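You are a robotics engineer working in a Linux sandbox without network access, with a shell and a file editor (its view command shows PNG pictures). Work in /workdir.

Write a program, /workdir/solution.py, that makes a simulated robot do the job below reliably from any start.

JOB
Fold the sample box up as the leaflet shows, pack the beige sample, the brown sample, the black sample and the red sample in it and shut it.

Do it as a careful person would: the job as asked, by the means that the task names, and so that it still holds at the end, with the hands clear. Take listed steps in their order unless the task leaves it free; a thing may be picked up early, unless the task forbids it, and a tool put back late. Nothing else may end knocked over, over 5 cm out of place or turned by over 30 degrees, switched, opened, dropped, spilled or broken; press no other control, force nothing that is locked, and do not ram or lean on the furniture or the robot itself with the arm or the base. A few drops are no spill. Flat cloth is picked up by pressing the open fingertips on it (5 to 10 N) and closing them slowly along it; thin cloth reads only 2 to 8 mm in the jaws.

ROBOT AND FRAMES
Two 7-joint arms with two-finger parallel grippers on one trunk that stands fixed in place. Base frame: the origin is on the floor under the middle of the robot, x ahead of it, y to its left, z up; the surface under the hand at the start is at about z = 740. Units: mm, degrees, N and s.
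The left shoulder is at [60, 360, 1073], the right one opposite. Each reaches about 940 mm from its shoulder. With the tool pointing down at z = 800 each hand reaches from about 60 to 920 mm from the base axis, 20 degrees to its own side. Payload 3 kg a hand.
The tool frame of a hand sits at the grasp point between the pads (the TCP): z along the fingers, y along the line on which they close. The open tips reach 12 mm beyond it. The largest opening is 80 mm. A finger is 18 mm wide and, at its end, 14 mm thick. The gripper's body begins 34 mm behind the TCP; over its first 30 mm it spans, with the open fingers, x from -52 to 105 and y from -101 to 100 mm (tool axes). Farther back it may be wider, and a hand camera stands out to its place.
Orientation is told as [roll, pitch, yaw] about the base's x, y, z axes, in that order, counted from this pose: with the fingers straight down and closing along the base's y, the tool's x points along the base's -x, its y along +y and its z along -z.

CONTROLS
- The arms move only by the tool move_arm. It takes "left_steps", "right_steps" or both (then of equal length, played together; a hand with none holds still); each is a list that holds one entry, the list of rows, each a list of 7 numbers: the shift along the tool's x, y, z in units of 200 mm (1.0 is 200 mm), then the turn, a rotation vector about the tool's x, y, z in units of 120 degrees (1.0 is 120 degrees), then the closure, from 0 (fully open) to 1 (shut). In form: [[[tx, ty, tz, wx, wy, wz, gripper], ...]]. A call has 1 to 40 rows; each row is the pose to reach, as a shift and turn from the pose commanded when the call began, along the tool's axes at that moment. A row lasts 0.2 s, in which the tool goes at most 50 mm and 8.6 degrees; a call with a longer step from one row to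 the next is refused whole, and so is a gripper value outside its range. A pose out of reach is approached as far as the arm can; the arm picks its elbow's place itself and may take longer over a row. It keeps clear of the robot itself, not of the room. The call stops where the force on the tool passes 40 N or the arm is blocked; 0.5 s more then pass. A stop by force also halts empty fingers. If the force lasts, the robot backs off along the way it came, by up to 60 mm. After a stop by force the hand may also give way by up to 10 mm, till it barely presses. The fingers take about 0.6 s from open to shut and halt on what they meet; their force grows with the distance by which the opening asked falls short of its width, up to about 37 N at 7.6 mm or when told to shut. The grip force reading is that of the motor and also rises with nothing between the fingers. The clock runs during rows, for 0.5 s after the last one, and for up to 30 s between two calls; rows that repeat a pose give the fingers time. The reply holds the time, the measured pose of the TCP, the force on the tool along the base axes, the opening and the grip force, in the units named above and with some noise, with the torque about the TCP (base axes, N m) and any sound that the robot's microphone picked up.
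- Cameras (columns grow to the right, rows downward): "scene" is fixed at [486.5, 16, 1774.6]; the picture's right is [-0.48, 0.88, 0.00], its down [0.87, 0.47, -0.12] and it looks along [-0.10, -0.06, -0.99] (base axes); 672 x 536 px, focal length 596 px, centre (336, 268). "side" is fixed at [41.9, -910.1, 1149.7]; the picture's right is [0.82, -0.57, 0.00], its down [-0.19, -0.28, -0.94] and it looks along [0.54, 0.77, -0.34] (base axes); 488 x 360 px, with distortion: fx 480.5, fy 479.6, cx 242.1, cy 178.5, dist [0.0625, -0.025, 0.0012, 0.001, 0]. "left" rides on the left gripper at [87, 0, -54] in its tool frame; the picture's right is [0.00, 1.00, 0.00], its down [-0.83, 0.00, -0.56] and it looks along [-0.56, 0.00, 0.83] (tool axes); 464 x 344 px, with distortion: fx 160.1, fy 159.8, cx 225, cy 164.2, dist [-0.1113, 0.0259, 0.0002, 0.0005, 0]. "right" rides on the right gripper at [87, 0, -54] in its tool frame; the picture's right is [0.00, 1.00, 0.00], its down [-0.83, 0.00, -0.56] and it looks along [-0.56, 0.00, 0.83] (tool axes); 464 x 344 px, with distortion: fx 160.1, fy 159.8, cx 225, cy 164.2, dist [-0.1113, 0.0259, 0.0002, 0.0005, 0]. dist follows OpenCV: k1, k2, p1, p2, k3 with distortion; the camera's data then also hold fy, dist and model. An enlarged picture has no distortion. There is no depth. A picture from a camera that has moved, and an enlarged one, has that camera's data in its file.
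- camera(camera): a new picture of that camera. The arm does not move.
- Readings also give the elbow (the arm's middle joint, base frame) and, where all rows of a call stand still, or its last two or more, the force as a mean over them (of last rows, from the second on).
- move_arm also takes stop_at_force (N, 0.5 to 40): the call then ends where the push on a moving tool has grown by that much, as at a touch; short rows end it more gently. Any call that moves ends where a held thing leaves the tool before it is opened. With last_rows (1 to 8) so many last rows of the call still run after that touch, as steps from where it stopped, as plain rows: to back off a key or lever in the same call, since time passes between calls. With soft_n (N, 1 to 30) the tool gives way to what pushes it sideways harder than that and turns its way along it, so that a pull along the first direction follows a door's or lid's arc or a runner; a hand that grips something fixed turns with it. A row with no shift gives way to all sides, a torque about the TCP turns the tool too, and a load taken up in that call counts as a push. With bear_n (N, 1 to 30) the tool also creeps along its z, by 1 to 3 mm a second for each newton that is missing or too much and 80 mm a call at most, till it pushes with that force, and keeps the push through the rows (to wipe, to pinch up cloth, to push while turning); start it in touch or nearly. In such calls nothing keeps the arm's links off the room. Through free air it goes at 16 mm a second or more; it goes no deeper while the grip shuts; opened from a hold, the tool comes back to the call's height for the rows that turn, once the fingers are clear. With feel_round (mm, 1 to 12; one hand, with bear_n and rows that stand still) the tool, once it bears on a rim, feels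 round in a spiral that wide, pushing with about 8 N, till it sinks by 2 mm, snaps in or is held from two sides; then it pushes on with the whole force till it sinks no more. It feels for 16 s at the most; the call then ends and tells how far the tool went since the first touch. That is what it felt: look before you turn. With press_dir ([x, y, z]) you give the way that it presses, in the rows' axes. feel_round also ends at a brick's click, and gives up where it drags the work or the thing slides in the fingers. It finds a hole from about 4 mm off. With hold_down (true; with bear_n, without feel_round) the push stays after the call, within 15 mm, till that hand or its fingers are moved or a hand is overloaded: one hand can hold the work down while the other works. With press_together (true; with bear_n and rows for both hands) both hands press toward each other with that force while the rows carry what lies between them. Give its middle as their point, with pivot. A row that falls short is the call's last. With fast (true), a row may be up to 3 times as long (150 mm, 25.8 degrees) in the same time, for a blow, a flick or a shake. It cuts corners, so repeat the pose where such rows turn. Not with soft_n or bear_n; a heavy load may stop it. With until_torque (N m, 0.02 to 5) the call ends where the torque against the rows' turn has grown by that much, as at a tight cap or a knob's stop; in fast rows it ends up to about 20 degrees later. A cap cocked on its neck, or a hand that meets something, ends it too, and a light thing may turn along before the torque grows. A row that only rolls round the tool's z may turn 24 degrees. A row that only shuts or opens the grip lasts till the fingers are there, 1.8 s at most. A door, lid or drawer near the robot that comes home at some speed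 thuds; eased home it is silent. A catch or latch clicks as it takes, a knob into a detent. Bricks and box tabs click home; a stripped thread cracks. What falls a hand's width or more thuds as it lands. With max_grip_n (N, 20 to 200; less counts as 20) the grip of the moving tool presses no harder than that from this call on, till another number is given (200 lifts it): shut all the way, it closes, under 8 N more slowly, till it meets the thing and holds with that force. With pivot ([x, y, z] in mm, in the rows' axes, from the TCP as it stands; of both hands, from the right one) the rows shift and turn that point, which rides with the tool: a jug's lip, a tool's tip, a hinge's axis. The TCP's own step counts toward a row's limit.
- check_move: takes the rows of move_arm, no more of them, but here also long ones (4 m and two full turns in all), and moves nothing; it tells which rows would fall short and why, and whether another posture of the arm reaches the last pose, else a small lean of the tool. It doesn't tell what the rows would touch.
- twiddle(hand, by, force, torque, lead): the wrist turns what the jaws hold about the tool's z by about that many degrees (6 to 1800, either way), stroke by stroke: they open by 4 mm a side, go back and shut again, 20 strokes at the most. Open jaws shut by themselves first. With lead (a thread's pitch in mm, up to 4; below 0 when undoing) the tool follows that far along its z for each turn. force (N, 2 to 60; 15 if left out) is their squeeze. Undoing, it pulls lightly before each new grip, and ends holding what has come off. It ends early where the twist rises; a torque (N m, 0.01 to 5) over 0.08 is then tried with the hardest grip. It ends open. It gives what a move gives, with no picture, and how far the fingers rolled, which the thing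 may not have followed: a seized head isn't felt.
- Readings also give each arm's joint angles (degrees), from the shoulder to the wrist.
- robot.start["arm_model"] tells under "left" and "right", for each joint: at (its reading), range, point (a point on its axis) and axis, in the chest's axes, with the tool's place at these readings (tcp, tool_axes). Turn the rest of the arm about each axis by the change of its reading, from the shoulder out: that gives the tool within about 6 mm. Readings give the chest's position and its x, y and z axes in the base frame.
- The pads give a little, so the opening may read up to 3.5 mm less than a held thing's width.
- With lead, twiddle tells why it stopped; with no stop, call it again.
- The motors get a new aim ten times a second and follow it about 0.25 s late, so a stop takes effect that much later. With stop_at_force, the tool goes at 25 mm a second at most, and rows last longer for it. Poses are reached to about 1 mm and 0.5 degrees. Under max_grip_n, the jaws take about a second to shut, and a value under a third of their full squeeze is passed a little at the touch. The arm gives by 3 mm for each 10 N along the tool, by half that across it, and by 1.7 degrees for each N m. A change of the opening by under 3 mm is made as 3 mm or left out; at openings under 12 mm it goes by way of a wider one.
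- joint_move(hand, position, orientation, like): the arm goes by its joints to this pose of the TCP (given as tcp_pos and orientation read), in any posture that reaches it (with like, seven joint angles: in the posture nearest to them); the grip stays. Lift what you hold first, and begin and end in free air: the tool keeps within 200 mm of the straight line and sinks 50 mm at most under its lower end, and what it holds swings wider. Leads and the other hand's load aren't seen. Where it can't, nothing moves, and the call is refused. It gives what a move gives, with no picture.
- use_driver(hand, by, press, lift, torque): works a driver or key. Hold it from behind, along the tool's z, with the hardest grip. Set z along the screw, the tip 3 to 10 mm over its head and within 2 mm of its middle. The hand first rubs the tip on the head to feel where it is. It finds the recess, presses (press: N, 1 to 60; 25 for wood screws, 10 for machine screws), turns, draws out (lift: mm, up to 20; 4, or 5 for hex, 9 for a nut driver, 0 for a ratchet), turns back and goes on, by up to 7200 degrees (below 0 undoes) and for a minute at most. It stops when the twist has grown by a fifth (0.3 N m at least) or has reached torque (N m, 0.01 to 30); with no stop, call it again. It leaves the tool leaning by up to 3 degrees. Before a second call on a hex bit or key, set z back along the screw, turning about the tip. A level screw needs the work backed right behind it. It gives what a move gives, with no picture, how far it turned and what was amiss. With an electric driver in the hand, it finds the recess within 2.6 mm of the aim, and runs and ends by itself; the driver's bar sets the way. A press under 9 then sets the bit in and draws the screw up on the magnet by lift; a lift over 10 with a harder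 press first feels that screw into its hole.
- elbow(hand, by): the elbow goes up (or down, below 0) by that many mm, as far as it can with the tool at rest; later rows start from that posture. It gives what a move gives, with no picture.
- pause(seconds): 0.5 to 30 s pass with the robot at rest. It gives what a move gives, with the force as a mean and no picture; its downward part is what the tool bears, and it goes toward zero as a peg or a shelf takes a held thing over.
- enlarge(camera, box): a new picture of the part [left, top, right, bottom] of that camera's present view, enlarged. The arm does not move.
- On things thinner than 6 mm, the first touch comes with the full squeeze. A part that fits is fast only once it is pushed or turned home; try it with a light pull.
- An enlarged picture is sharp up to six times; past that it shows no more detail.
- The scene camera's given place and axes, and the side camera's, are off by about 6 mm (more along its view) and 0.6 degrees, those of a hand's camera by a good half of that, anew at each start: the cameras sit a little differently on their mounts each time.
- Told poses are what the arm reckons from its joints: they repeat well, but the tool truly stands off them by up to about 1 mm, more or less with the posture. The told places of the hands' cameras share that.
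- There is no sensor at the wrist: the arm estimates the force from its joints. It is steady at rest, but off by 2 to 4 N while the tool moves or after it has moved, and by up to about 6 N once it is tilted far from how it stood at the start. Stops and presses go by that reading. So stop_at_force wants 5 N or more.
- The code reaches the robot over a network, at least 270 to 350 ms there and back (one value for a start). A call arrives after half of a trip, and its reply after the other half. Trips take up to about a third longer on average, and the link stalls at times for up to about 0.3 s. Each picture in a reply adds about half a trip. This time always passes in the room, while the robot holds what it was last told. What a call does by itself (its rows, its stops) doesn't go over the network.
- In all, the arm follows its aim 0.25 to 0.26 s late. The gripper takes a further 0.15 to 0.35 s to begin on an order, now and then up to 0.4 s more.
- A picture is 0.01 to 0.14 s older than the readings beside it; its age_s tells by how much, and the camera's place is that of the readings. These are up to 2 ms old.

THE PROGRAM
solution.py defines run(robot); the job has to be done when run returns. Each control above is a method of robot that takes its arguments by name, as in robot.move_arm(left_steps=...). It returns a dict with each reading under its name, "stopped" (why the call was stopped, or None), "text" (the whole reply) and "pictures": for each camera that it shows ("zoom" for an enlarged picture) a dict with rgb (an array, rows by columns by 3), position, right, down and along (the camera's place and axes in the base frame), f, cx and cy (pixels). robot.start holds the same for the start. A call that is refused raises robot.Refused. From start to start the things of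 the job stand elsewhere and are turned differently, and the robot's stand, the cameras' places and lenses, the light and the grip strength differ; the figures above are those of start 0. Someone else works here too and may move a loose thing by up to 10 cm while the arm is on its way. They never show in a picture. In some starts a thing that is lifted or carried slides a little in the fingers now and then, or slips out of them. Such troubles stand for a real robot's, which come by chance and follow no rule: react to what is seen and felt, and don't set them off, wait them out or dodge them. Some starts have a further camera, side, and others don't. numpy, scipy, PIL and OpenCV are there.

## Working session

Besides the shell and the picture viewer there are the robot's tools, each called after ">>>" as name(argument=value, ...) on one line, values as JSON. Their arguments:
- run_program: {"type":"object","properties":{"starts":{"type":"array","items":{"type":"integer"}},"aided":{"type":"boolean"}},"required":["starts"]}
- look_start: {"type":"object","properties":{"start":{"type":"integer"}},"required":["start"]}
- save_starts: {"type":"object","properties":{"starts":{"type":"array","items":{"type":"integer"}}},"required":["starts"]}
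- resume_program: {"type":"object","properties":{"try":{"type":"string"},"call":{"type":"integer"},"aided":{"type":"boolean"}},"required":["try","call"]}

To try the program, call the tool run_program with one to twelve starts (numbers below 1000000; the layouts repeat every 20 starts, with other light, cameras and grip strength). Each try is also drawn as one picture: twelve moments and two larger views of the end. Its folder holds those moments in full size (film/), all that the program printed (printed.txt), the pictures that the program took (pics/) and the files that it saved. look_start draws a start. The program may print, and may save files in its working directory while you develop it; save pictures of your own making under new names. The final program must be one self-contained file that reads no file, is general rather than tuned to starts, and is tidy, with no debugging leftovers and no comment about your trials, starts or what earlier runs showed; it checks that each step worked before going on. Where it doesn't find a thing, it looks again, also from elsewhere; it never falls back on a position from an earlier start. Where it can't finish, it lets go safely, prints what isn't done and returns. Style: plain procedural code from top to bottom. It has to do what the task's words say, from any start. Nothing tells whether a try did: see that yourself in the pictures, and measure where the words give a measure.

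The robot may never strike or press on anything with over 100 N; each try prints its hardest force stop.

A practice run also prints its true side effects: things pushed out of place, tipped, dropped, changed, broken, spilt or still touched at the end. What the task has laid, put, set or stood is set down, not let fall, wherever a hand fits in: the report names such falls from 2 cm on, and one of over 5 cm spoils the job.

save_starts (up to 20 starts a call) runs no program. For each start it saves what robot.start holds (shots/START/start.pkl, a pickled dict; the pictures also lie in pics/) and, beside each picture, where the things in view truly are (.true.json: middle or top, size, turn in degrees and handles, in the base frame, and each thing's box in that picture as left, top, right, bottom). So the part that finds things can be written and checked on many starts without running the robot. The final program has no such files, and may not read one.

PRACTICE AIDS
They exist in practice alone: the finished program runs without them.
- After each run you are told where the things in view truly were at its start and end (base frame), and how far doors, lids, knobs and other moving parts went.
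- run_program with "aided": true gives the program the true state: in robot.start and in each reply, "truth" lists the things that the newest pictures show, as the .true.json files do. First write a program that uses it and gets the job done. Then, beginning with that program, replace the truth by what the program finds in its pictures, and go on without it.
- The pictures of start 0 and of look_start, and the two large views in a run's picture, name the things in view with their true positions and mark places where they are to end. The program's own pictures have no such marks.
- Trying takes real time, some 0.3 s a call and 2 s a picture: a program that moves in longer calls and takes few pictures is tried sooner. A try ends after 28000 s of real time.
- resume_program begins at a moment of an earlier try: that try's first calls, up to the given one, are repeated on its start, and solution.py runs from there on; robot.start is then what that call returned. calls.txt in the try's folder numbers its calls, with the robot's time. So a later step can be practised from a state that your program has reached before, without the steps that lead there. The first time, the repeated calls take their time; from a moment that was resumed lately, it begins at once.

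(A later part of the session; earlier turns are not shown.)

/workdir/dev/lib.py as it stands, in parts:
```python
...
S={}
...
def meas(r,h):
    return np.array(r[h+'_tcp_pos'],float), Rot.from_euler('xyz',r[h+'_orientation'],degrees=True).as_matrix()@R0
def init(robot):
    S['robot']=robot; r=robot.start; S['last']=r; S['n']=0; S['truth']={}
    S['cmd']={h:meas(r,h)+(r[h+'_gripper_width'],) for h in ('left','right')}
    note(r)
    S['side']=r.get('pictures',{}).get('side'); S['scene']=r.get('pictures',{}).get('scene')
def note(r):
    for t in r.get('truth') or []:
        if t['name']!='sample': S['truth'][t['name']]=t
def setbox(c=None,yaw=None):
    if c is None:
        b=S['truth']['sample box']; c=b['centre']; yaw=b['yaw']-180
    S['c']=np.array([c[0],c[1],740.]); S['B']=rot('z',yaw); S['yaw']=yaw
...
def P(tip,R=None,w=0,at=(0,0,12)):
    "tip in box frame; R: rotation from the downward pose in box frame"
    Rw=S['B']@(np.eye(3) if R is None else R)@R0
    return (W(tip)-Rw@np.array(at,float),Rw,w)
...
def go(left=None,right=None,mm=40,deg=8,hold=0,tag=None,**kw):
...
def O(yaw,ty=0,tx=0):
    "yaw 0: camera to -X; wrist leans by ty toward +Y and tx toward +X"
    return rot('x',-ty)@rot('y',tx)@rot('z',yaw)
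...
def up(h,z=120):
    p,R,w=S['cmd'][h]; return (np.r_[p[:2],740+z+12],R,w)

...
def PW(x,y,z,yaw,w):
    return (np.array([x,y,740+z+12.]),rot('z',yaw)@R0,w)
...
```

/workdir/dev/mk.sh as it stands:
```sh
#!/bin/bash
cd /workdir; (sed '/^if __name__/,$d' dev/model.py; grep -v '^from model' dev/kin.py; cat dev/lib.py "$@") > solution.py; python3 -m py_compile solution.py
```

View /tmp/v.png

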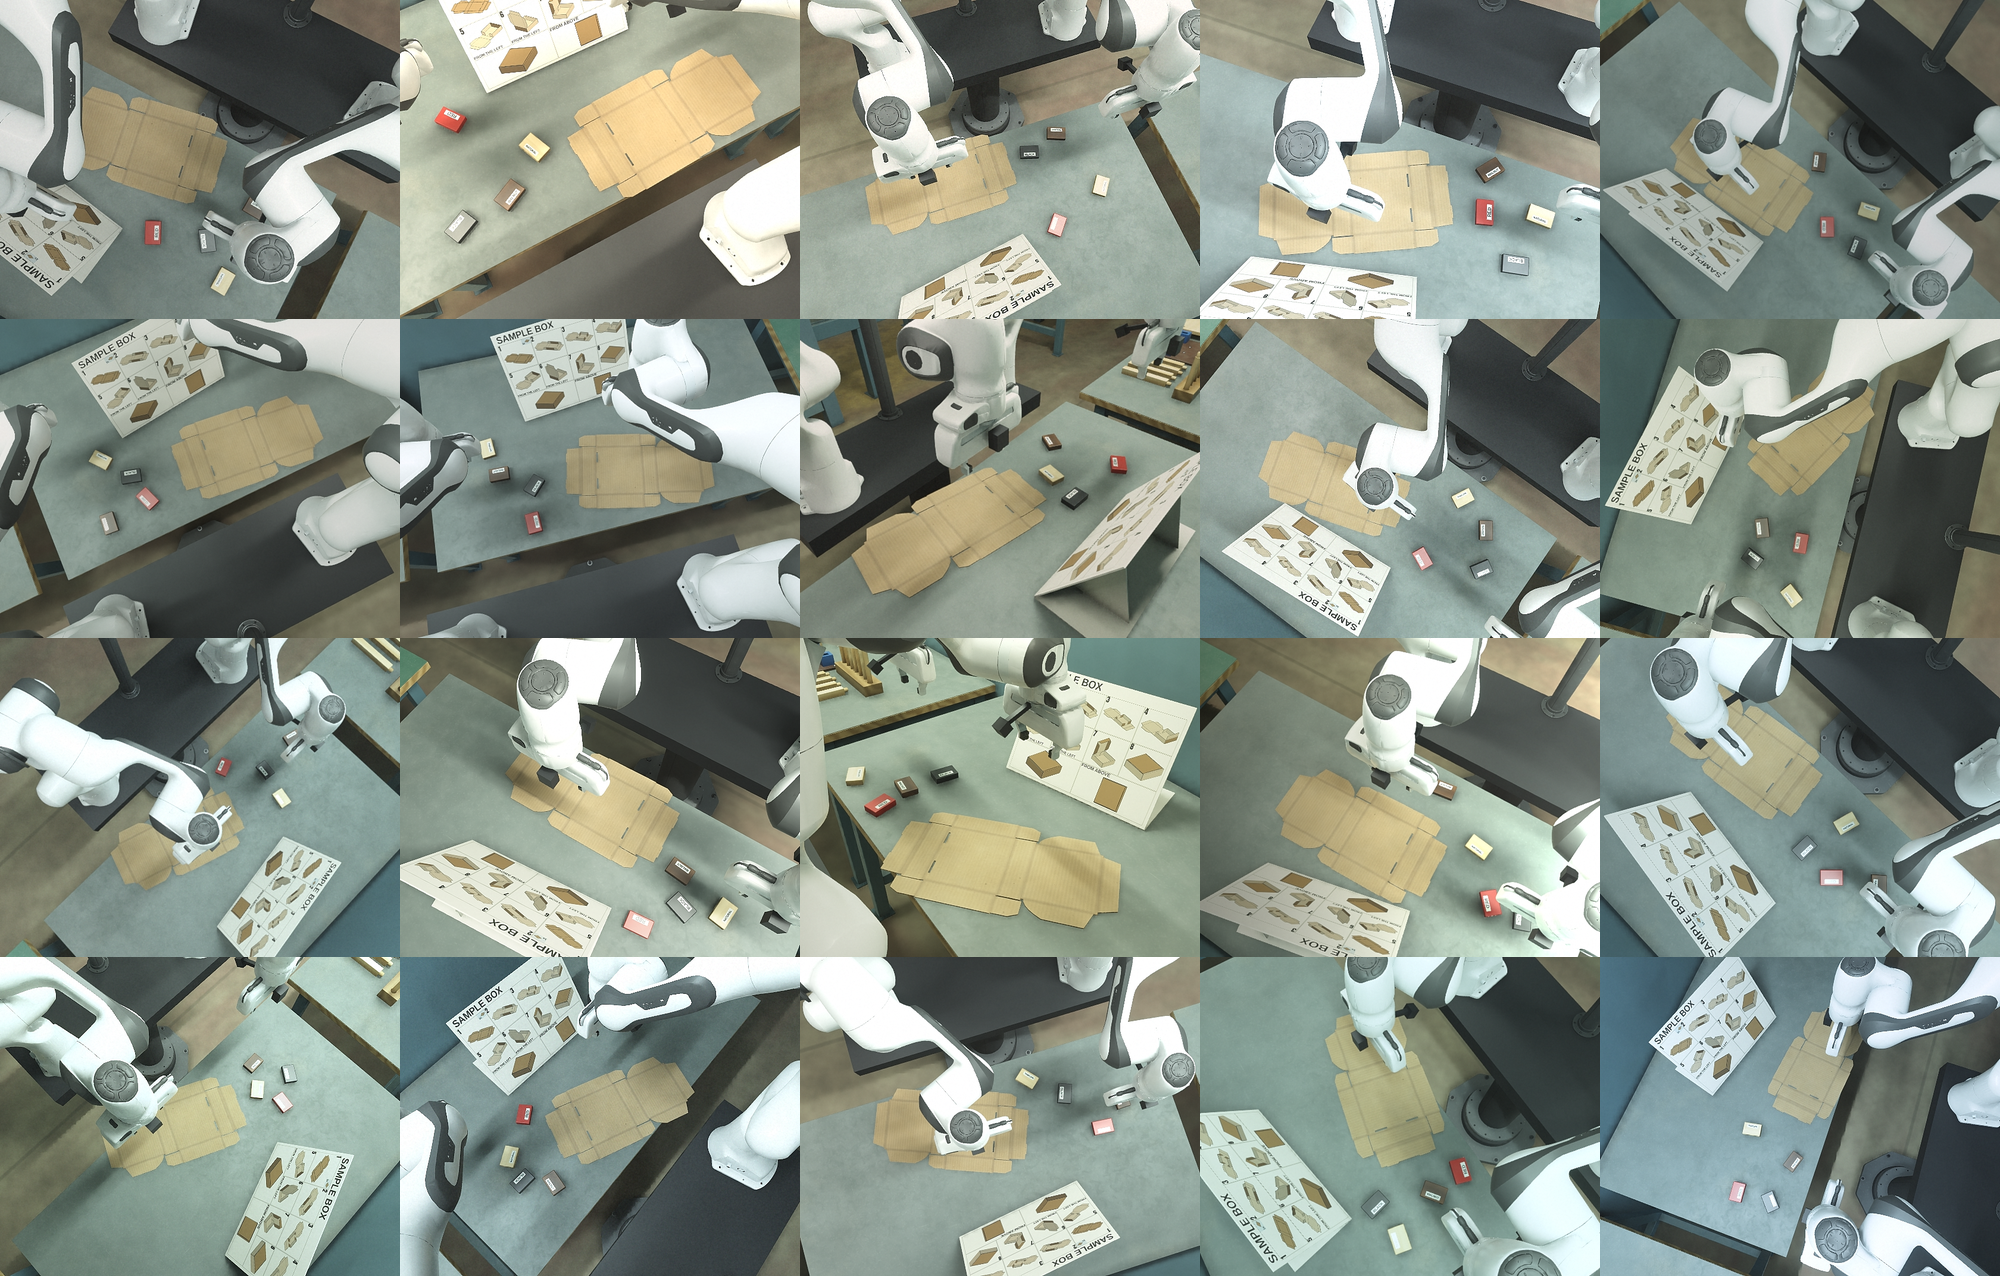

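```bash
cd /workdir && python3 - <<'EOF'
from PIL import Image
import pickle
M=Image.new('RGB',(4*464,3*344))
for k,i in enumerate((1,3,5,11,14,19)):
    for j,h in enumerate(('left','right')):
        M.paste(Image.open(f'/workdir/shots/{i}/pics/000_{h}.png').convert('RGB'),(((2*k+j)%4)*464,((2*k+j)//4)*344))
M.save('/tmp/v.png')
for i in range(20):
    d=pickle.load(open(f'shots/{i}/start.pkl','rb')); p=d['pictures']['left']
    print(i,d['left_tcp_pos'],d['right_tcp_pos'],[round(v) for v in d['left_orientation']+d['right_orientation']],p['rgb'].shape[:2],round(p['f']),[round(v) for v in d['chest position']])
print({k:v for k,v in p.items() if k!='rgb'})
EOF
```

```text
0 [511.0, 136.6, 988.9] [626.9, -299.4, 1035.1] [0, 0, 0, 0, 0, 0] (344, 464) 160 [0, 0, 1073]
1 [570.8, 188.8, 1007.0] [532.3, -355.6, 1019.2] [0, 0, 0, 0, 0, 0] (344, 464) 160 [0, 0, 1073]
2 [605.7, 248.1, 1061.3] [589.9, -284.5, 1045.9] [0, 0, 0, 0, 0, 0] (344, 464) 160 [0, 0, 1073]
3 [534.9, 339.9, 1066.5] [660.7, -141.6, 1041.7] [0, 0, 0, 0, 0, 0] (344, 464) 160 [0, 0, 1073]
4 [557.1, 376.4, 1044.5] [652.4, -143.7, 1069.0] [0, 0, 0, 0, 0, 0] (344, 464) 160 [0, 0, 1073]
5 [569.4, 307.1, 1032.4] [615.3, -240.5, 1071.1] [0, 0, 0, 0, 0, 0] (344, 464) 160 [0, 0, 1073]
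6 [517.9, 274.0, 991.2] [535.7, -246.8, 1055.7] [0, 0, 0, 0, 0, 0] (344, 464) 160 [0, 0, 1073]
7 [618.6, 287.6, 1062.4] [498.0, -200.3, 1013.3] [0, 0, 0, 0, 0, 0] (344, 464) 160 [0, 0, 1073]
8 [603.4, 331.0, 1040.5] [506.1, -156.8, 1003.2] [0, 0, 0, 0, 0, 0] (344, 464) 160 [0, 0, 1073]
9 [527.1, 353.7, 1040.8] [607.1, -161.0, 1002.6] [0, 0, 0, 0, 0, 0] (344, 464) 160 [0, 0, 1073]
10 [491.7, 226.5, 1008.9] [482.5, -218.6, 1075.1] [0, 0, 0, 0, 0, 0] (344, 464) 160 [0, 0, 1073]
11 [551.7, 319.3, 1000.0] [543.9, -145.8, 1034.1] [0, 0, 0, 0, 0, 0] (344, 464) 160 [0, 0, 1073]
12 [536.6, 280.8, 978.8] [598.1, -147.2, 984.2] [0, 0, 0, 0, 0, 0] (344, 464) 160 [0, 0, 1073]
13 [554.5, 159.5, 991.7] [453.2, -249.0, 1045.1] [0, 0, 0, 0, 0, 0] (344, 464) 160 [0, 0, 1073]
14 [541.4, 361.5, 997.2] [527.8, -193.0, 1077.3] [0, 0, 0, 0, 0, 0] (344, 464) 160 [0, 0, 1073]
15 [511.9, 154.8, 1061.5] [534.7, -308.0, 1071.9] [0, 0, 0, 0, 0, 0] (344, 464) 160 [0, 0, 1073]
16 [657.3, 228.5, 979.2] [559.7, -323.5, 996.1] [0, 0, 0, 0, 0, 0] (344, 464) 160 [0, 0, 1073]
17 [522.4, 294.5, 1003.1] [506.3, -158.9, 990.0] [0, 0, 0, 0, 0, 0] (344, 464) 160 [0, 0, 1073]
18 [578.9, 320.8, 1033.2] [485.3, -184.3, 973.4] [0, 0, 0, 0, 0, 0] (344, 464) 160 [0, 0, 1073]
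19 [482.1, 218.8, 1017.8] [600.5, -307.7, 1012.3] [0, 0, 0, 0, 0, 0] (344, 464) 160 [0, 0, 1073]
{'position': array([ 395.3,  219.4, 1071.7]), 'right': array([-1.2e-03,  1.0e+00, -7.0e-04]), 'down': array([0.8272, 0.0014, 0.5619]), 'along': array([ 5.619e-01,  1.000e-04, -8.272e-01]), 'f': 160.1, 'cx': 225.0, 'cy': 164.2, 'fy': 159.8, 'dist': array([-0.1113,  0.0259,  0.0002,  0.0005,  0.    ]), 'model': 'radial', 'age_s': 0.044}
```

View /tmp/v.png

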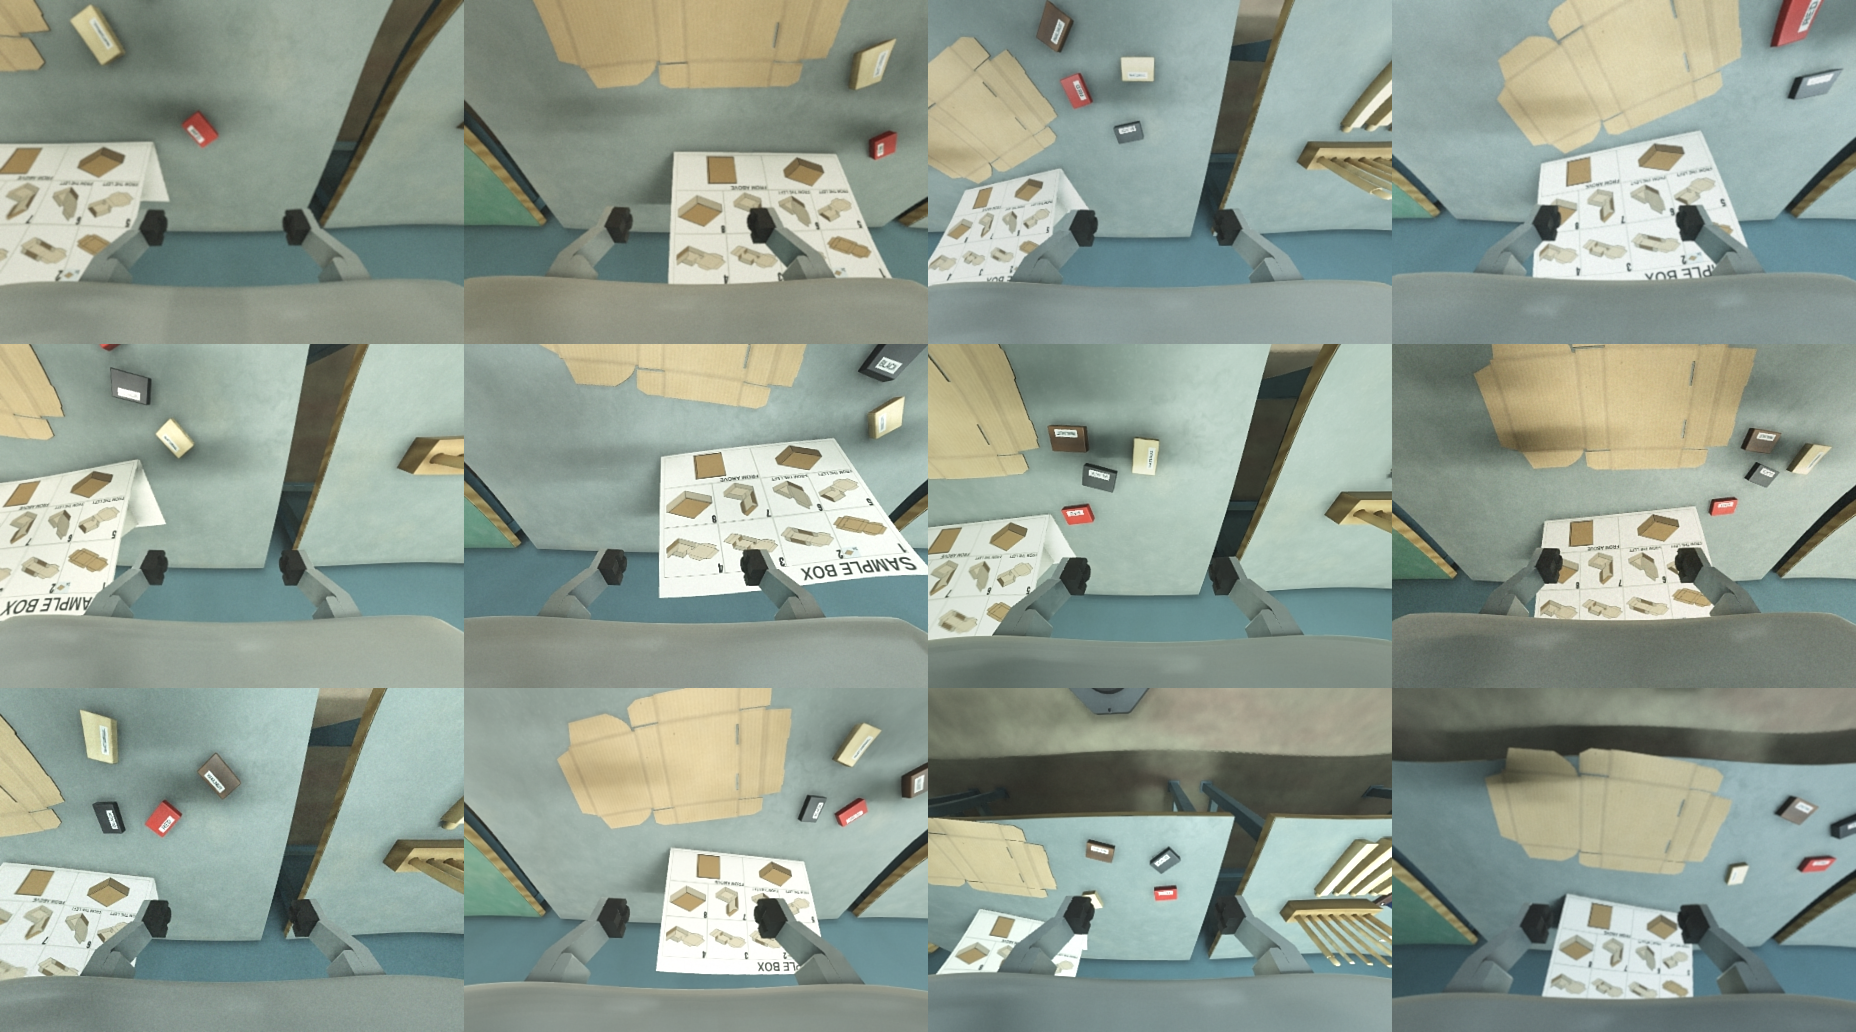

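```bash
cd /workdir
cat > dev/e5.py <<'EOF'
def main(robot):
    init(robot); setbox([0,0],0); D=[]
    def snap(h,tag):
        r=robot.camera(camera=h); note(r); D.append((tag,h,r['pictures'][h],meas(S['last'],h),S['last'][h+'_gripper_width'],r.get('truth')))
    for x,t in ((620,0),(470,20)):
        go(left=P([x,200,335],O(0,0,t),80),right=P([x,-200,335],O(0,0,t),80),mm=48,hold=2)
        for h in ('left','right'): snap(h,'survey')
    ss=[]
    for d in D:
        for s in d[5]:
            if s['name']=='sample' and all(np.linalg.norm(np.array(s['centre'])-q['centre'])>5 for q in ss): ss.append(s)
    go(right=P([480,-420,300],O(0),80),mm=48)
    for s in ss:
        c=s['centre']
        if not 380<np.hypot(c[0]-60,c[1]-360)<700: continue
        a=(s['yaw']+135)%180-135
        go(left=PW(c[0],c[1],110,a,80),mm=48,hold=2); snap('left','hover110')
        go(left=PW(c[0],c[1],35,a,80),mm=48,hold=2); snap('left','hover35'); go(left=up('left',110))
    pickle.dump(D,open('data.pkl','wb'))
EOF
dev/mk.sh dev/e5.py
```

```text
(no output)
```

>>> run_program(starts=[1,3,5,11,19,12], aided=true)

```text
start 1: the program ran to its end; ended at 30 s after 22 calls; force stops 0; side effects: none; picture: runs/045_start1/film.png
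truly, at the start (base frame, mm): sample box middle [358.0, -285.0, 741.0], turned -177.0 degrees; sample middle [443.0, -17.0, 749.0], turned -157.0 degrees; sample box inside top [359.0, -286.0, 743.0], turned -177.0 degrees; sample middle [361.0, 87.0, 749.0], turned -63.0 degrees; sample middle [345.0, 220.0, 749.0], turned 116.0 degrees; sample middle [609.0, 140.0, 749.0], turned 37.0 degrees; sample box left back ear middle [473.0, -384.0, 741.0], turned to 0.0 degrees (shut 90.0, open 0.0); sample box left side middle [469.0, -280.0, 741.0], turned to 0.0 degrees (shut 90.0, open 0.0); sample box left lid wing middle [468.0, -488.0, 741.0], turned to 0.0 degrees (shut 90.0, open 0.0); leaflet middle [734.0, -181.0, 873.0], turned -90.0 degrees; sample box back wall middle [363.0, -390.0, 741.0], turned to -0.0 degrees (shut 90.0, open 0.0); sample box left front ear middle [463.0, -172.0, 741.0], turned to -0.0 degrees (shut 90.0, open 0.0); sample box lid middle [368.0, -490.0, 741.0], turned to 0.0 degrees (shut 90.0, open 0.0); sample box front wall middle [353.0, -180.0, 741.0], turned to -0.0 degrees (shut 90.0, open 0.0); sample box wall top middle [352.0, -153.0, 741.0], turned to -0.0 degrees (shut 90.0, open 0.0); sample box lid flap middle [373.0, -585.0, 741.0], turned to 0.0 degrees (shut 90.0, open 0.0)
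truly, at the end (base frame, mm): sample box middle [358.0, -285.0, 741.0], turned -177.0 degrees; sample middle [443.0, -17.0, 749.0], turned -157.0 degrees; sample box inside top [359.0, -286.0, 743.0], turned -177.0 degrees; sample middle [361.0, 87.0, 749.0], turned -63.0 degrees; sample middle [345.0, 220.0, 749.0], turned 116.0 degrees; sample middle [609.0, 140.0, 749.0], turned 37.0 degrees; sample box left back ear middle [473.0, -384.0, 741.0], turned to 0.0 degrees (shut 90.0, open 0.0); sample box left lid wing middle [468.0, -488.0, 741.0], turned to 0.0 degrees (shut 90.0, open 0.0); sample box back wall middle [363.0, -390.0, 741.0], turned to -0.0 degrees (shut 90.0, open 0.0); sample box lid middle [368.0, -490.0, 741.0], turned to 0.0 degrees (shut 90.0, open 0.0); sample box left side middle [469.0, -280.0, 741.0], turned to 0.0 degrees (shut 90.0, open 0.0); leaflet middle [734.0, -181.0, 873.0], turned -90.0 degrees; sample box left front ear middle [463.0, -172.0, 741.0], turned to -0.0 degrees (shut 90.0, open 0.0); sample box lid flap middle [373.0, -585.0, 741.0], turned to 0.0 degrees (shut 90.0, open 0.0); sample box right lid wing middle [268.0, -498.0, 741.0], turned to 0.0 degrees (shut 90.0, open 0.0); sample box right back ear middle [254.0, -395.0, 741.0], turned to 0.0 degrees (shut 90.0, open 0.0)
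truly, parts that move: sample box left back ear turns from 90 (shut) to 0 (open) degrees: 0 at the start, 0 to 0 on the way, 0 at the end; sample box left side turns from 90 (shut) to 0 (open) degrees: 0 at the start, 0 to 0 on the way, 0 at the end; sample box left lid wing turns from 90 (shut) to 0 (open) degrees: 0 at the start, 0 to 0 on the way, 0 at the end; sample box back wall turns from 90 (shut) to 0 (open) degrees: -0 at the start, -0 to -0 on the way, -0 at the end; sample box left front ear turns from 90 (shut) to 0 (open) degrees: -0 at the start, -0 to -0 on the way, -0 at the end; sample box lid turns from 90 (shut) to 0 (open) degrees: 0 at the start, 0 to 0 on the way, 0 at the end; sample box front wall turns from 90 (shut) to 0 (open) degrees: -0 at the start, -0 to -0 on the way, -0 at the end; sample box wall top turns from 90 (shut) to 0 (open) degrees: -0 at the start, -0 to -0 on the way, -0 at the end

start 3: the program ran to its end; ended at 37 s after 27 calls; force stops 0; side effects: none; picture: runs/045_start3/film.png
truly, at the start (base frame, mm): sample box middle [562.0, -94.0, 741.0], turned -155.0 degrees; sample middle [462.0, 308.0, 749.0], turned 89.0 degrees; sample box inside top [563.0, -96.0, 743.0], turned -155.0 degrees; sample middle [385.0, 152.0, 749.0], turned 142.0 degrees; sample middle [603.0, 279.0, 749.0], turned -78.0 degrees; sample middle [502.0, 170.0, 749.0], turned -165.0 degrees; leaflet middle [858.0, -122.0, 873.0], turned -77.0 degrees; sample box left back ear middle [706.0, -142.0, 741.0], turned to 0.0 degrees (shut 90.0, open 0.0); sample box back wall middle [607.0, -190.0, 741.0], turned to -0.0 degrees (shut 90.0, open 0.0); sample box left side middle [662.0, -47.0, 741.0], turned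 to 0.0 degrees (shut 90.0, open 0.0); sample box left lid wing middle [742.0, -240.0, 741.0], turned to 0.0 degrees (shut 90.0, open 0.0); sample box lid middle [650.0, -280.0, 741.0], turned to 0.0 degrees (shut 90.0, open 0.0); sample box right back ear middle [508.0, -236.0, 741.0], turned to 0.0 degrees (shut 90.0, open 0.0); sample box left front ear middle [616.0, 50.0, 741.0], turned to -0.0 degrees (shut 90.0, open 0.0); sample box right side middle [463.0, -142.0, 741.0], turned to 0.0 degrees (shut 90.0, open 0.0); sample box front wall middle [517.0, 1.0, 741.0], turned to -0.0 degrees (shut 90.0, open 0.0)
truly, at the end (base frame, mm): sample box middle [562.0, -94.0, 741.0], turned -155.0 degrees; sample middle [462.0, 308.0, 749.0], turned 89.0 degrees; sample box inside top [563.0, -96.0, 743.0], turned -155.0 degrees; sample middle [385.0, 152.0, 749.0], turned 142.0 degrees; sample middle [603.0, 279.0, 749.0], turned -78.0 degrees; sample middle [502.0, 170.0, 749.0], turned -165.0 degrees; sample box inner wall middle [494.0, 49.0, 741.0], turned to 0.0 degrees (shut 90.0, open 0.0); sample box wall top middle [506.0, 25.0, 741.0], turned to -0.0 degrees (shut 90.0, open 0.0); sample box left front ear middle [616.0, 50.0, 741.0], turned to -0.0 degrees (shut 90.0, open 0.0); sample box front wall middle [517.0, 1.0, 741.0], turned to -0.0 degrees (shut 90.0, open 0.0); sample box right front ear middle [417.0, -44.0, 741.0], turned to -0.0 degrees (shut 90.0, open 0.0); sample box left side middle [662.0, -47.0, 741.0], turned to 0.0 degrees (shut 90.0, open 0.0); sample box right lid wing middle [561.0, -326.0, 741.0], turned to 0.0 degrees (shut 90.0, open 0.0); sample box right side middle [463.0, -142.0, 741.0], turned to 0.0 degrees (shut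 90.0, open 0.0); sample box right back ear middle [508.0, -236.0, 741.0], turned to 0.0 degrees (shut 90.0, open 0.0); sample box lid flap middle [691.0, -366.0, 741.0], turned to 0.0 degrees (shut 90.0, open 0.0)
truly, parts that move: sample box left back ear turns from 90 (shut) to 0 (open) degrees: 0 at the start, 0 to 0 on the way, 0 at the end; sample box back wall turns from 90 (shut) to 0 (open) degrees: -0 at the start, -0 to -0 on the way, -0 at the end; sample box left side turns from 90 (shut) to 0 (open) degrees: 0 at the start, 0 to 0 on the way, 0 at the end; sample box left lid wing turns from 90 (shut) to 0 (open) degrees: 0 at the start, 0 to 0 on the way, 0 at the end; sample box lid turns from 90 (shut) to 0 (open) degrees: 0 at the start, 0 to 0 on the way, 0 at the end; sample box right back ear turns from 90 (shut) to 0 (open) degrees: 0 at the start, 0 to 0 on the way, 0 at the end; sample box left front ear turns from 90 (shut) to 0 (open) degrees: -0 at the start, -0 to -0 on the way, -0 at the end; sample box right side turns from 90 (shut) to 0 (open) degrees: 0 at the start, 0 to 0 on the way, 0 at the end

start 5: the program ran to its end; ended at 31 s after 22 calls; force stops 0; side effects: none; picture: runs/045_start5/film.png
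truly, at the start (base frame, mm): sample box middle [388.0, -197.0, 741.0], turned 174.0 degrees; sample middle [542.0, 206.0, 749.0], turned 38.0 degrees; sample box inside top [388.0, -199.0, 743.0], turned 174.0 degrees; sample middle [336.0, 262.0, 749.0], turned 175.0 degrees; sample middle [448.0, 137.0, 749.0], turned 74.0 degrees; sample middle [356.0, 118.0, 749.0], turned -160.0 degrees; leaflet middle [706.0, -84.0, 873.0], turned -83.0 degrees; sample box left side middle [498.0, -209.0, 741.0], turned to 0.0 degrees (shut 90.0, open 0.0); sample box left back ear middle [486.0, -313.0, 741.0], turned to 0.0 degrees (shut 90.0, open 0.0); sample box left front ear middle [509.0, -102.0, 741.0], turned to -0.0 degrees (shut 90.0, open 0.0); sample box left lid wing middle [465.0, -415.0, 741.0], turned to 0.0 degrees (shut 90.0, open 0.0); sample box back wall middle [377.0, -302.0, 741.0], turned to -0.0 degrees (shut 90.0, open 0.0); sample box front wall middle [400.0, -93.0, 741.0], turned to -0.0 degrees (shut 90.0, open 0.0); sample box wall top middle [403.0, -66.0, 741.0], turned to -0.0 degrees (shut 90.0, open 0.0); sample box inner wall middle [405.0, -40.0, 741.0], turned to 0.0 degrees (shut 90.0, open 0.0); sample box lid middle [366.0, -401.0, 741.0], turned to 0.0 degrees (shut 90.0, open 0.0)
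truly, at the end (base frame, mm): sample box middle [388.0, -197.0, 741.0], turned 174.0 degrees; sample middle [542.0, 206.0, 749.0], turned 38.0 degrees; sample box inside top [388.0, -199.0, 743.0], turned 174.0 degrees; sample middle [336.0, 262.0, 749.0], turned 175.0 degrees; sample middle [448.0, 137.0, 749.0], turned 74.0 degrees; sample middle [356.0, 118.0, 749.0], turned -160.0 degrees; sample box inner wall middle [405.0, -40.0, 741.0], turned to 0.0 degrees (shut 90.0, open 0.0); sample box wall top middle [403.0, -66.0, 741.0], turned to -0.0 degrees (shut 90.0, open 0.0); sample box right front ear middle [291.0, -78.0, 741.0], turned to -0.0 degrees (shut 90.0, open 0.0); sample box front wall middle [400.0, -93.0, 741.0], turned to -0.0 degrees (shut 90.0, open 0.0); sample box left front ear middle [509.0, -102.0, 741.0], turned to -0.0 degrees (shut 90.0, open 0.0); sample box left lid wing middle [465.0, -415.0, 741.0], turned to 0.0 degrees (shut 90.0, open 0.0); sample box left back ear middle [486.0, -313.0, 741.0], turned to 0.0 degrees (shut 90.0, open 0.0); sample box lid middle [366.0, -401.0, 741.0], turned to 0.0 degrees (shut 90.0, open 0.0); sample box right side middle [279.0, -185.0, 741.0], turned to 0.0 degrees (shut 90.0, open 0.0); sample box lid flap middle [355.0, -496.0, 741.0], turned to 0.0 degrees (shut 90.0, open 0.0)
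truly, parts that move: sample box left side turns from 90 (shut) to 0 (open) degrees: 0 at the start, 0 to 0 on the way, 0 at the end; sample box left back ear turns from 90 (shut) to 0 (open) degrees: 0 at the start, 0 to 0 on the way, 0 at the end; sample box left front ear turns from 90 (shut) to 0 (open) degrees: -0 at the start, -0 to -0 on the way, -0 at the end; sample box left lid wing turns from 90 (shut) to 0 (open) degrees: 0 at the start, 0 to 0 on the way, 0 at the end; sample box back wall turns from 90 (shut) to 0 (open) degrees: -0 at the start, -0 to -0 on the way, -0 at the end; sample box front wall turns from 90 (shut) to 0 (open) degrees: -0 at the start, -0 to -0 on the way, -0 at the end; sample box wall top turns from 90 (shut) to 0 (open) degrees: -0 at the start, -0 to -0 on the way, -0 at the end; sample box inner wall turns from 90 (shut) to 0 (open) degrees: 0 at the start, 0 to 0 on the way, 0 at the end

start 11: the program ran to its end; ended at 33 s after 27 calls; force stops 0; side effects: none; picture: runs/045_start11/film.png
truly, at the start (base frame, mm): sample box middle [454.0, -85.0, 741.0], turned -178.0 degrees; sample middle [551.0, 307.0, 749.0], turned 173.0 degrees; sample box inside top [454.0, -87.0, 743.0], turned -178.0 degrees; sample middle [514.0, 168.0, 749.0], turned -95.0 degrees; sample middle [594.0, 212.0, 749.0], turned -107.0 degrees; sample middle [687.0, 142.0, 749.0], turned -83.0 degrees; sample box left back ear middle [567.0, -186.0, 741.0], turned to 0.0 degrees (shut 90.0, open 0.0); sample box left side middle [564.0, -82.0, 741.0], turned to 0.0 degrees (shut 90.0, open 0.0); sample box back wall middle [457.0, -190.0, 741.0], turned to -0.0 degrees (shut 90.0, open 0.0); sample box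 left lid wing middle [560.0, -290.0, 741.0], turned to 0.0 degrees (shut 90.0, open 0.0); leaflet middle [809.0, -133.0, 873.0], turned -83.0 degrees; sample box lid middle [460.0, -290.0, 741.0], turned to 0.0 degrees (shut 90.0, open 0.0); sample box left front ear middle [560.0, 26.0, 741.0], turned to -0.0 degrees (shut 90.0, open 0.0); sample box front wall middle [450.0, 20.0, 741.0], turned to -0.0 degrees (shut 90.0, open 0.0); sample box right back ear middle [347.0, -193.0, 741.0], turned to 0.0 degrees (shut 90.0, open 0.0); sample box right side middle [343.0, -88.0, 741.0], turned to 0.0 degrees (shut 90.0, open 0.0)
truly, at the end (base frame, mm): sample box middle [454.0, -85.0, 741.0], turned -178.0 degrees; sample middle [551.0, 307.0, 749.0], turned 173.0 degrees; sample box inside top [454.0, -87.0, 743.0], turned -178.0 degrees; sample middle [514.0, 168.0, 749.0], turned -95.0 degrees; sample middle [594.0, 212.0, 749.0], turned -107.0 degrees; sample middle [687.0, 142.0, 749.0], turned -83.0 degrees; sample box left front ear middle [560.0, 26.0, 741.0], turned to -0.0 degrees (shut 90.0, open 0.0); sample box inner wall middle [449.0, 73.0, 741.0], turned to 0.0 degrees (shut 90.0, open 0.0); sample box left side middle [564.0, -82.0, 741.0], turned to 0.0 degrees (shut 90.0, open 0.0); sample box wall top middle [449.0, 47.0, 741.0], turned to -0.0 degrees (shut 90.0, open 0.0); sample box front wall middle [450.0, 20.0, 741.0], turned to -0.0 degrees (shut 90.0, open 0.0); leaflet middle [809.0, -133.0, 873.0], turned -83.0 degrees; sample box lid flap middle [463.0, -386.0, 741.0], turned to 0.0 degrees (shut 90.0, open 0.0); sample box lid middle [460.0, -290.0, 741.0], turned to 0.0 degrees (shut 90.0, open 0.0); sample box left lid wing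 middle [560.0, -290.0, 741.0], turned to 0.0 degrees (shut 90.0, open 0.0); sample box right lid wing middle [360.0, -296.0, 741.0], turned to 0.0 degrees (shut 90.0, open 0.0)
truly, parts that move: sample box left back ear turns from 90 (shut) to 0 (open) degrees: 0 at the start, 0 to 0 on the way, 0 at the end; sample box left side turns from 90 (shut) to 0 (open) degrees: 0 at the start, 0 to 0 on the way, 0 at the end; sample box back wall turns from 90 (shut) to 0 (open) degrees: -0 at the start, -0 to -0 on the way, -0 at the end; sample box left lid wing turns from 90 (shut) to 0 (open) degrees: 0 at the start, 0 to 0 on the way, 0 at the end; sample box lid turns from 90 (shut) to 0 (open) degrees: 0 at the start, 0 to 0 on the way, 0 at the end; sample box left front ear turns from 90 (shut) to 0 (open) degrees: -0 at the start, -0 to -0 on the way, -0 at the end; sample box front wall turns from 90 (shut) to 0 (open) degrees: -0 at the start, -0 to -0 on the way, -0 at the end; sample box right back ear turns from 90 (shut) to 0 (open) degrees: 0 at the start, 0 to 0 on the way, 0 at the end

start 19: the program ran to its end; ended at 24 s after 17 calls; force stops 0; side effects: none; picture: runs/045_start19/film.png
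truly, at the start (base frame, mm): sample box middle [660.0, -255.0, 741.0], turned 173.0 degrees; sample middle [799.0, 26.0, 749.0], turned 10.0 degrees; sample box inside top [660.0, -256.0, 743.0], turned 173.0 degrees; sample middle [615.0, 87.0, 749.0], turned -107.0 degrees; sample middle [643.0, 247.0, 749.0], turned -47.0 degrees; sample middle [765.0, 253.0, 749.0], turned -84.0 degrees; sample box back wall middle [648.0, -359.0, 741.0], turned to -0.0 degrees (shut 90.0, open 0.0); sample box right back ear middle [539.0, -346.0, 741.0], turned to 0.0 degrees (shut 90.0, open 0.0); sample box right side middle [551.0, -242.0, 741.0], turned to 0.0 degrees (shut 90.0, open 0.0); sample box lid middle [636.0, -459.0, 741.0], turned to 0.0 degrees (shut 90.0, open 0.0); sample box right lid wing middle [537.0, -450.0, 741.0], turned to 0.0 degrees (shut 90.0, open 0.0); sample box left back ear middle [757.0, -371.0, 741.0], turned to 0.0 degrees (shut 90.0, open 0.0); sample box front wall middle [672.0, -150.0, 741.0], turned to -0.0 degrees (shut 90.0, open 0.0); sample box left side middle [770.0, -267.0, 741.0], turned to 0.0 degrees (shut 90.0, open 0.0); sample box right front ear middle [563.0, -135.0, 741.0], turned to -0.0 degrees (shut 90.0, open 0.0); sample box wall top middle [675.0, -123.0, 741.0], turned to -0.0 degrees (shut 90.0, open 0.0)
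truly, at the end (base frame, mm): sample box middle [660.0, -255.0, 741.0], turned 173.0 degrees; sample middle [799.0, 26.0, 749.0], turned 10.0 degrees; sample box inside top [660.0, -256.0, 743.0], turned 173.0 degrees; sample middle [615.0, 87.0, 749.0], turned -107.0 degrees; sample middle [643.0, 247.0, 749.0], turned -47.0 degrees; sample middle [765.0, 253.0, 749.0], turned -84.0 degrees; sample box right lid wing middle [537.0, -450.0, 741.0], turned to 0.0 degrees (shut 90.0, open 0.0); sample box right back ear middle [539.0, -346.0, 741.0], turned to 0.0 degrees (shut 90.0, open 0.0); sample box lid middle [636.0, -459.0, 741.0], turned to 0.0 degrees (shut 90.0, open 0.0); sample box back wall middle [648.0, -359.0, 741.0], turned to -0.0 degrees (shut 90.0, open 0.0); sample box right side middle [551.0, -242.0, 741.0], turned to 0.0 degrees (shut 90.0, open 0.0); sample box inner wall middle [678.0, -97.0, 741.0], turned to 0.0 degrees (shut 90.0, open 0.0); sample box lid flap middle [625.0, -553.0, 741.0], turned to 0.0 degrees (shut 90.0, open 0.0); sample box wall top middle [675.0, -123.0, 741.0], turned to -0.0 degrees (shut 90.0, open 0.0); sample box left lid wing middle [735.0, -473.0, 741.0], turned to 0.0 degrees (shut 90.0, open 0.0); sample box right front ear middle [563.0, -135.0, 741.0], turned to -0.0 degrees (shut 90.0, open 0.0)
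truly, parts that move: sample box back wall turns from 90 (shut) to 0 (open) degrees: -0 at the start, -0 to -0 on the way, -0 at the end; sample box right back ear turns from 90 (shut) to 0 (open) degrees: 0 at the start, 0 to 0 on the way, 0 at the end; sample box right side turns from 90 (shut) to 0 (open) degrees: 0 at the start, 0 to 0 on the way, 0 at the end; sample box lid turns from 90 (shut) to 0 (open) degrees: 0 at the start, 0 to 0 on the way, 0 at the end; sample box right lid wing turns from 90 (shut) to 0 (open) degrees: 0 at the start, 0 to 0 on the way, 0 at the end; sample box left back ear turns from 90 (shut) to 0 (open) degrees: 0 at the start, 0 to 0 on the way, 0 at the end; sample box front wall turns from 90 (shut) to 0 (open) degrees: -0 at the start, -0 to -0 on the way, -0 at the end; sample box left side turns from 90 (shut) to 0 (open) degrees: 0 at the start, 0 to 0 on the way, 0 at the end

start 12: the program ran to its end; ended at 24 s after 17 calls; force stops 0; side effects: none; picture: runs/045_start12/film.png
truly, at the start (base frame, mm): sample box middle [433.0, -136.0, 741.0], turned -141.0 degrees; sample middle [347.0, 308.0, 749.0], turned 61.0 degrees; sample box inside top [434.0, -137.0, 743.0], turned -141.0 degrees; sample middle [435.0, 181.0, 749.0], turned -97.0 degrees; sample middle [547.0, 171.0, 749.0], turned -8.0 degrees; sample middle [347.0, 150.0, 749.0], turned 15.0 degrees; sample box left back ear middle [584.0, -149.0, 741.0], turned to 0.0 degrees (shut 90.0, open 0.0); sample box left lid wing middle [641.0, -237.0, 741.0], turned to 0.0 degrees (shut 90.0, open 0.0); sample box left side middle [519.0, -67.0, 741.0], turned to 0.0 degrees (shut 90.0, open 0.0); sample box back wall middle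 [498.0, -218.0, 741.0], turned to -0.0 degrees (shut 90.0, open 0.0); sample box lid middle [560.0, -296.0, 741.0], turned to 0.0 degrees (shut 90.0, open 0.0); leaflet middle [855.0, -78.0, 873.0], turned -76.0 degrees; sample box left front ear middle [452.0, 17.0, 741.0], turned to -0.0 degrees (shut 90.0, open 0.0); sample box lid flap middle [620.0, -371.0, 741.0], turned to 0.0 degrees (shut 90.0, open 0.0); sample box right back ear middle [412.0, -286.0, 741.0], turned to 0.0 degrees (shut 90.0, open 0.0); sample box right lid wing middle [484.0, -361.0, 741.0], turned to 0.0 degrees (shut 90.0, open 0.0)
truly, at the end (base frame, mm): sample box middle [433.0, -136.0, 741.0], turned -141.0 degrees; sample middle [347.0, 308.0, 749.0], turned 61.0 degrees; sample box inside top [434.0, -137.0, 743.0], turned -141.0 degrees; sample middle [435.0, 181.0, 749.0], turned -97.0 degrees; sample middle [547.0, 171.0, 749.0], turned -8.0 degrees; sample middle [347.0, 150.0, 749.0], turned 15.0 degrees; sample box left front ear middle [452.0, 17.0, 741.0], turned to -0.0 degrees (shut 90.0, open 0.0); sample box left side middle [519.0, -67.0, 741.0], turned to 0.0 degrees (shut 90.0, open 0.0); sample box inner wall middle [334.0, -12.0, 741.0], turned to 0.0 degrees (shut 90.0, open 0.0); sample box wall top middle [350.0, -32.0, 741.0], turned to -0.0 degrees (shut 90.0, open 0.0); sample box front wall middle [367.0, -53.0, 741.0], turned to -0.0 degrees (shut 90.0, open 0.0); sample box right lid wing middle [484.0, -361.0, 741.0], turned to 0.0 degrees (shut 90.0, open 0.0); sample box lid middle [560.0, -296.0, 741.0], turned to 0.0 degrees (shut 90.0, open 0.0); sample box left back ear middle [584.0, -149.0, 741.0], turned to 0.0 degrees (shut 90.0, open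 0.0); sample box lid flap middle [620.0, -371.0, 741.0], turned to 0.0 degrees (shut 90.0, open 0.0); sample box right back ear middle [412.0, -286.0, 741.0], turned to 0.0 degrees (shut 90.0, open 0.0)
truly, parts that move: sample box left back ear turns from 90 (shut) to 0 (open) degrees: 0 at the start, 0 to 0 on the way, 0 at the end; sample box left lid wing turns from 90 (shut) to 0 (open) degrees: 0 at the start, 0 to 0 on the way, 0 at the end; sample box left side turns from 90 (shut) to 0 (open) degrees: 0 at the start, 0 to 0 on the way, 0 at the end; sample box back wall turns from 90 (shut) to 0 (open) degrees: -0 at the start, -0 to -0 on the way, -0 at the end; sample box lid turns from 90 (shut) to 0 (open) degrees: 0 at the start, 0 to 0 on the way, 0 at the end; sample box left front ear turns from 90 (shut) to 0 (open) degrees: -0 at the start, -0 to -0 on the way, -0 at the end; sample box lid flap turns from 90 (shut) to 0 (open) degrees: 0 at the start, 0 to 0 on the way, 0 at the end; sample box right back ear turns from 90 (shut) to 0 (open) degrees: 0 at the start, 0 to 0 on the way, 0 at the end
```

```bash
cd /workdir; ls runs | tail -6
```

```text
045_start1
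045_start11
045_start12
045_start19
045_start3
045_start5
```

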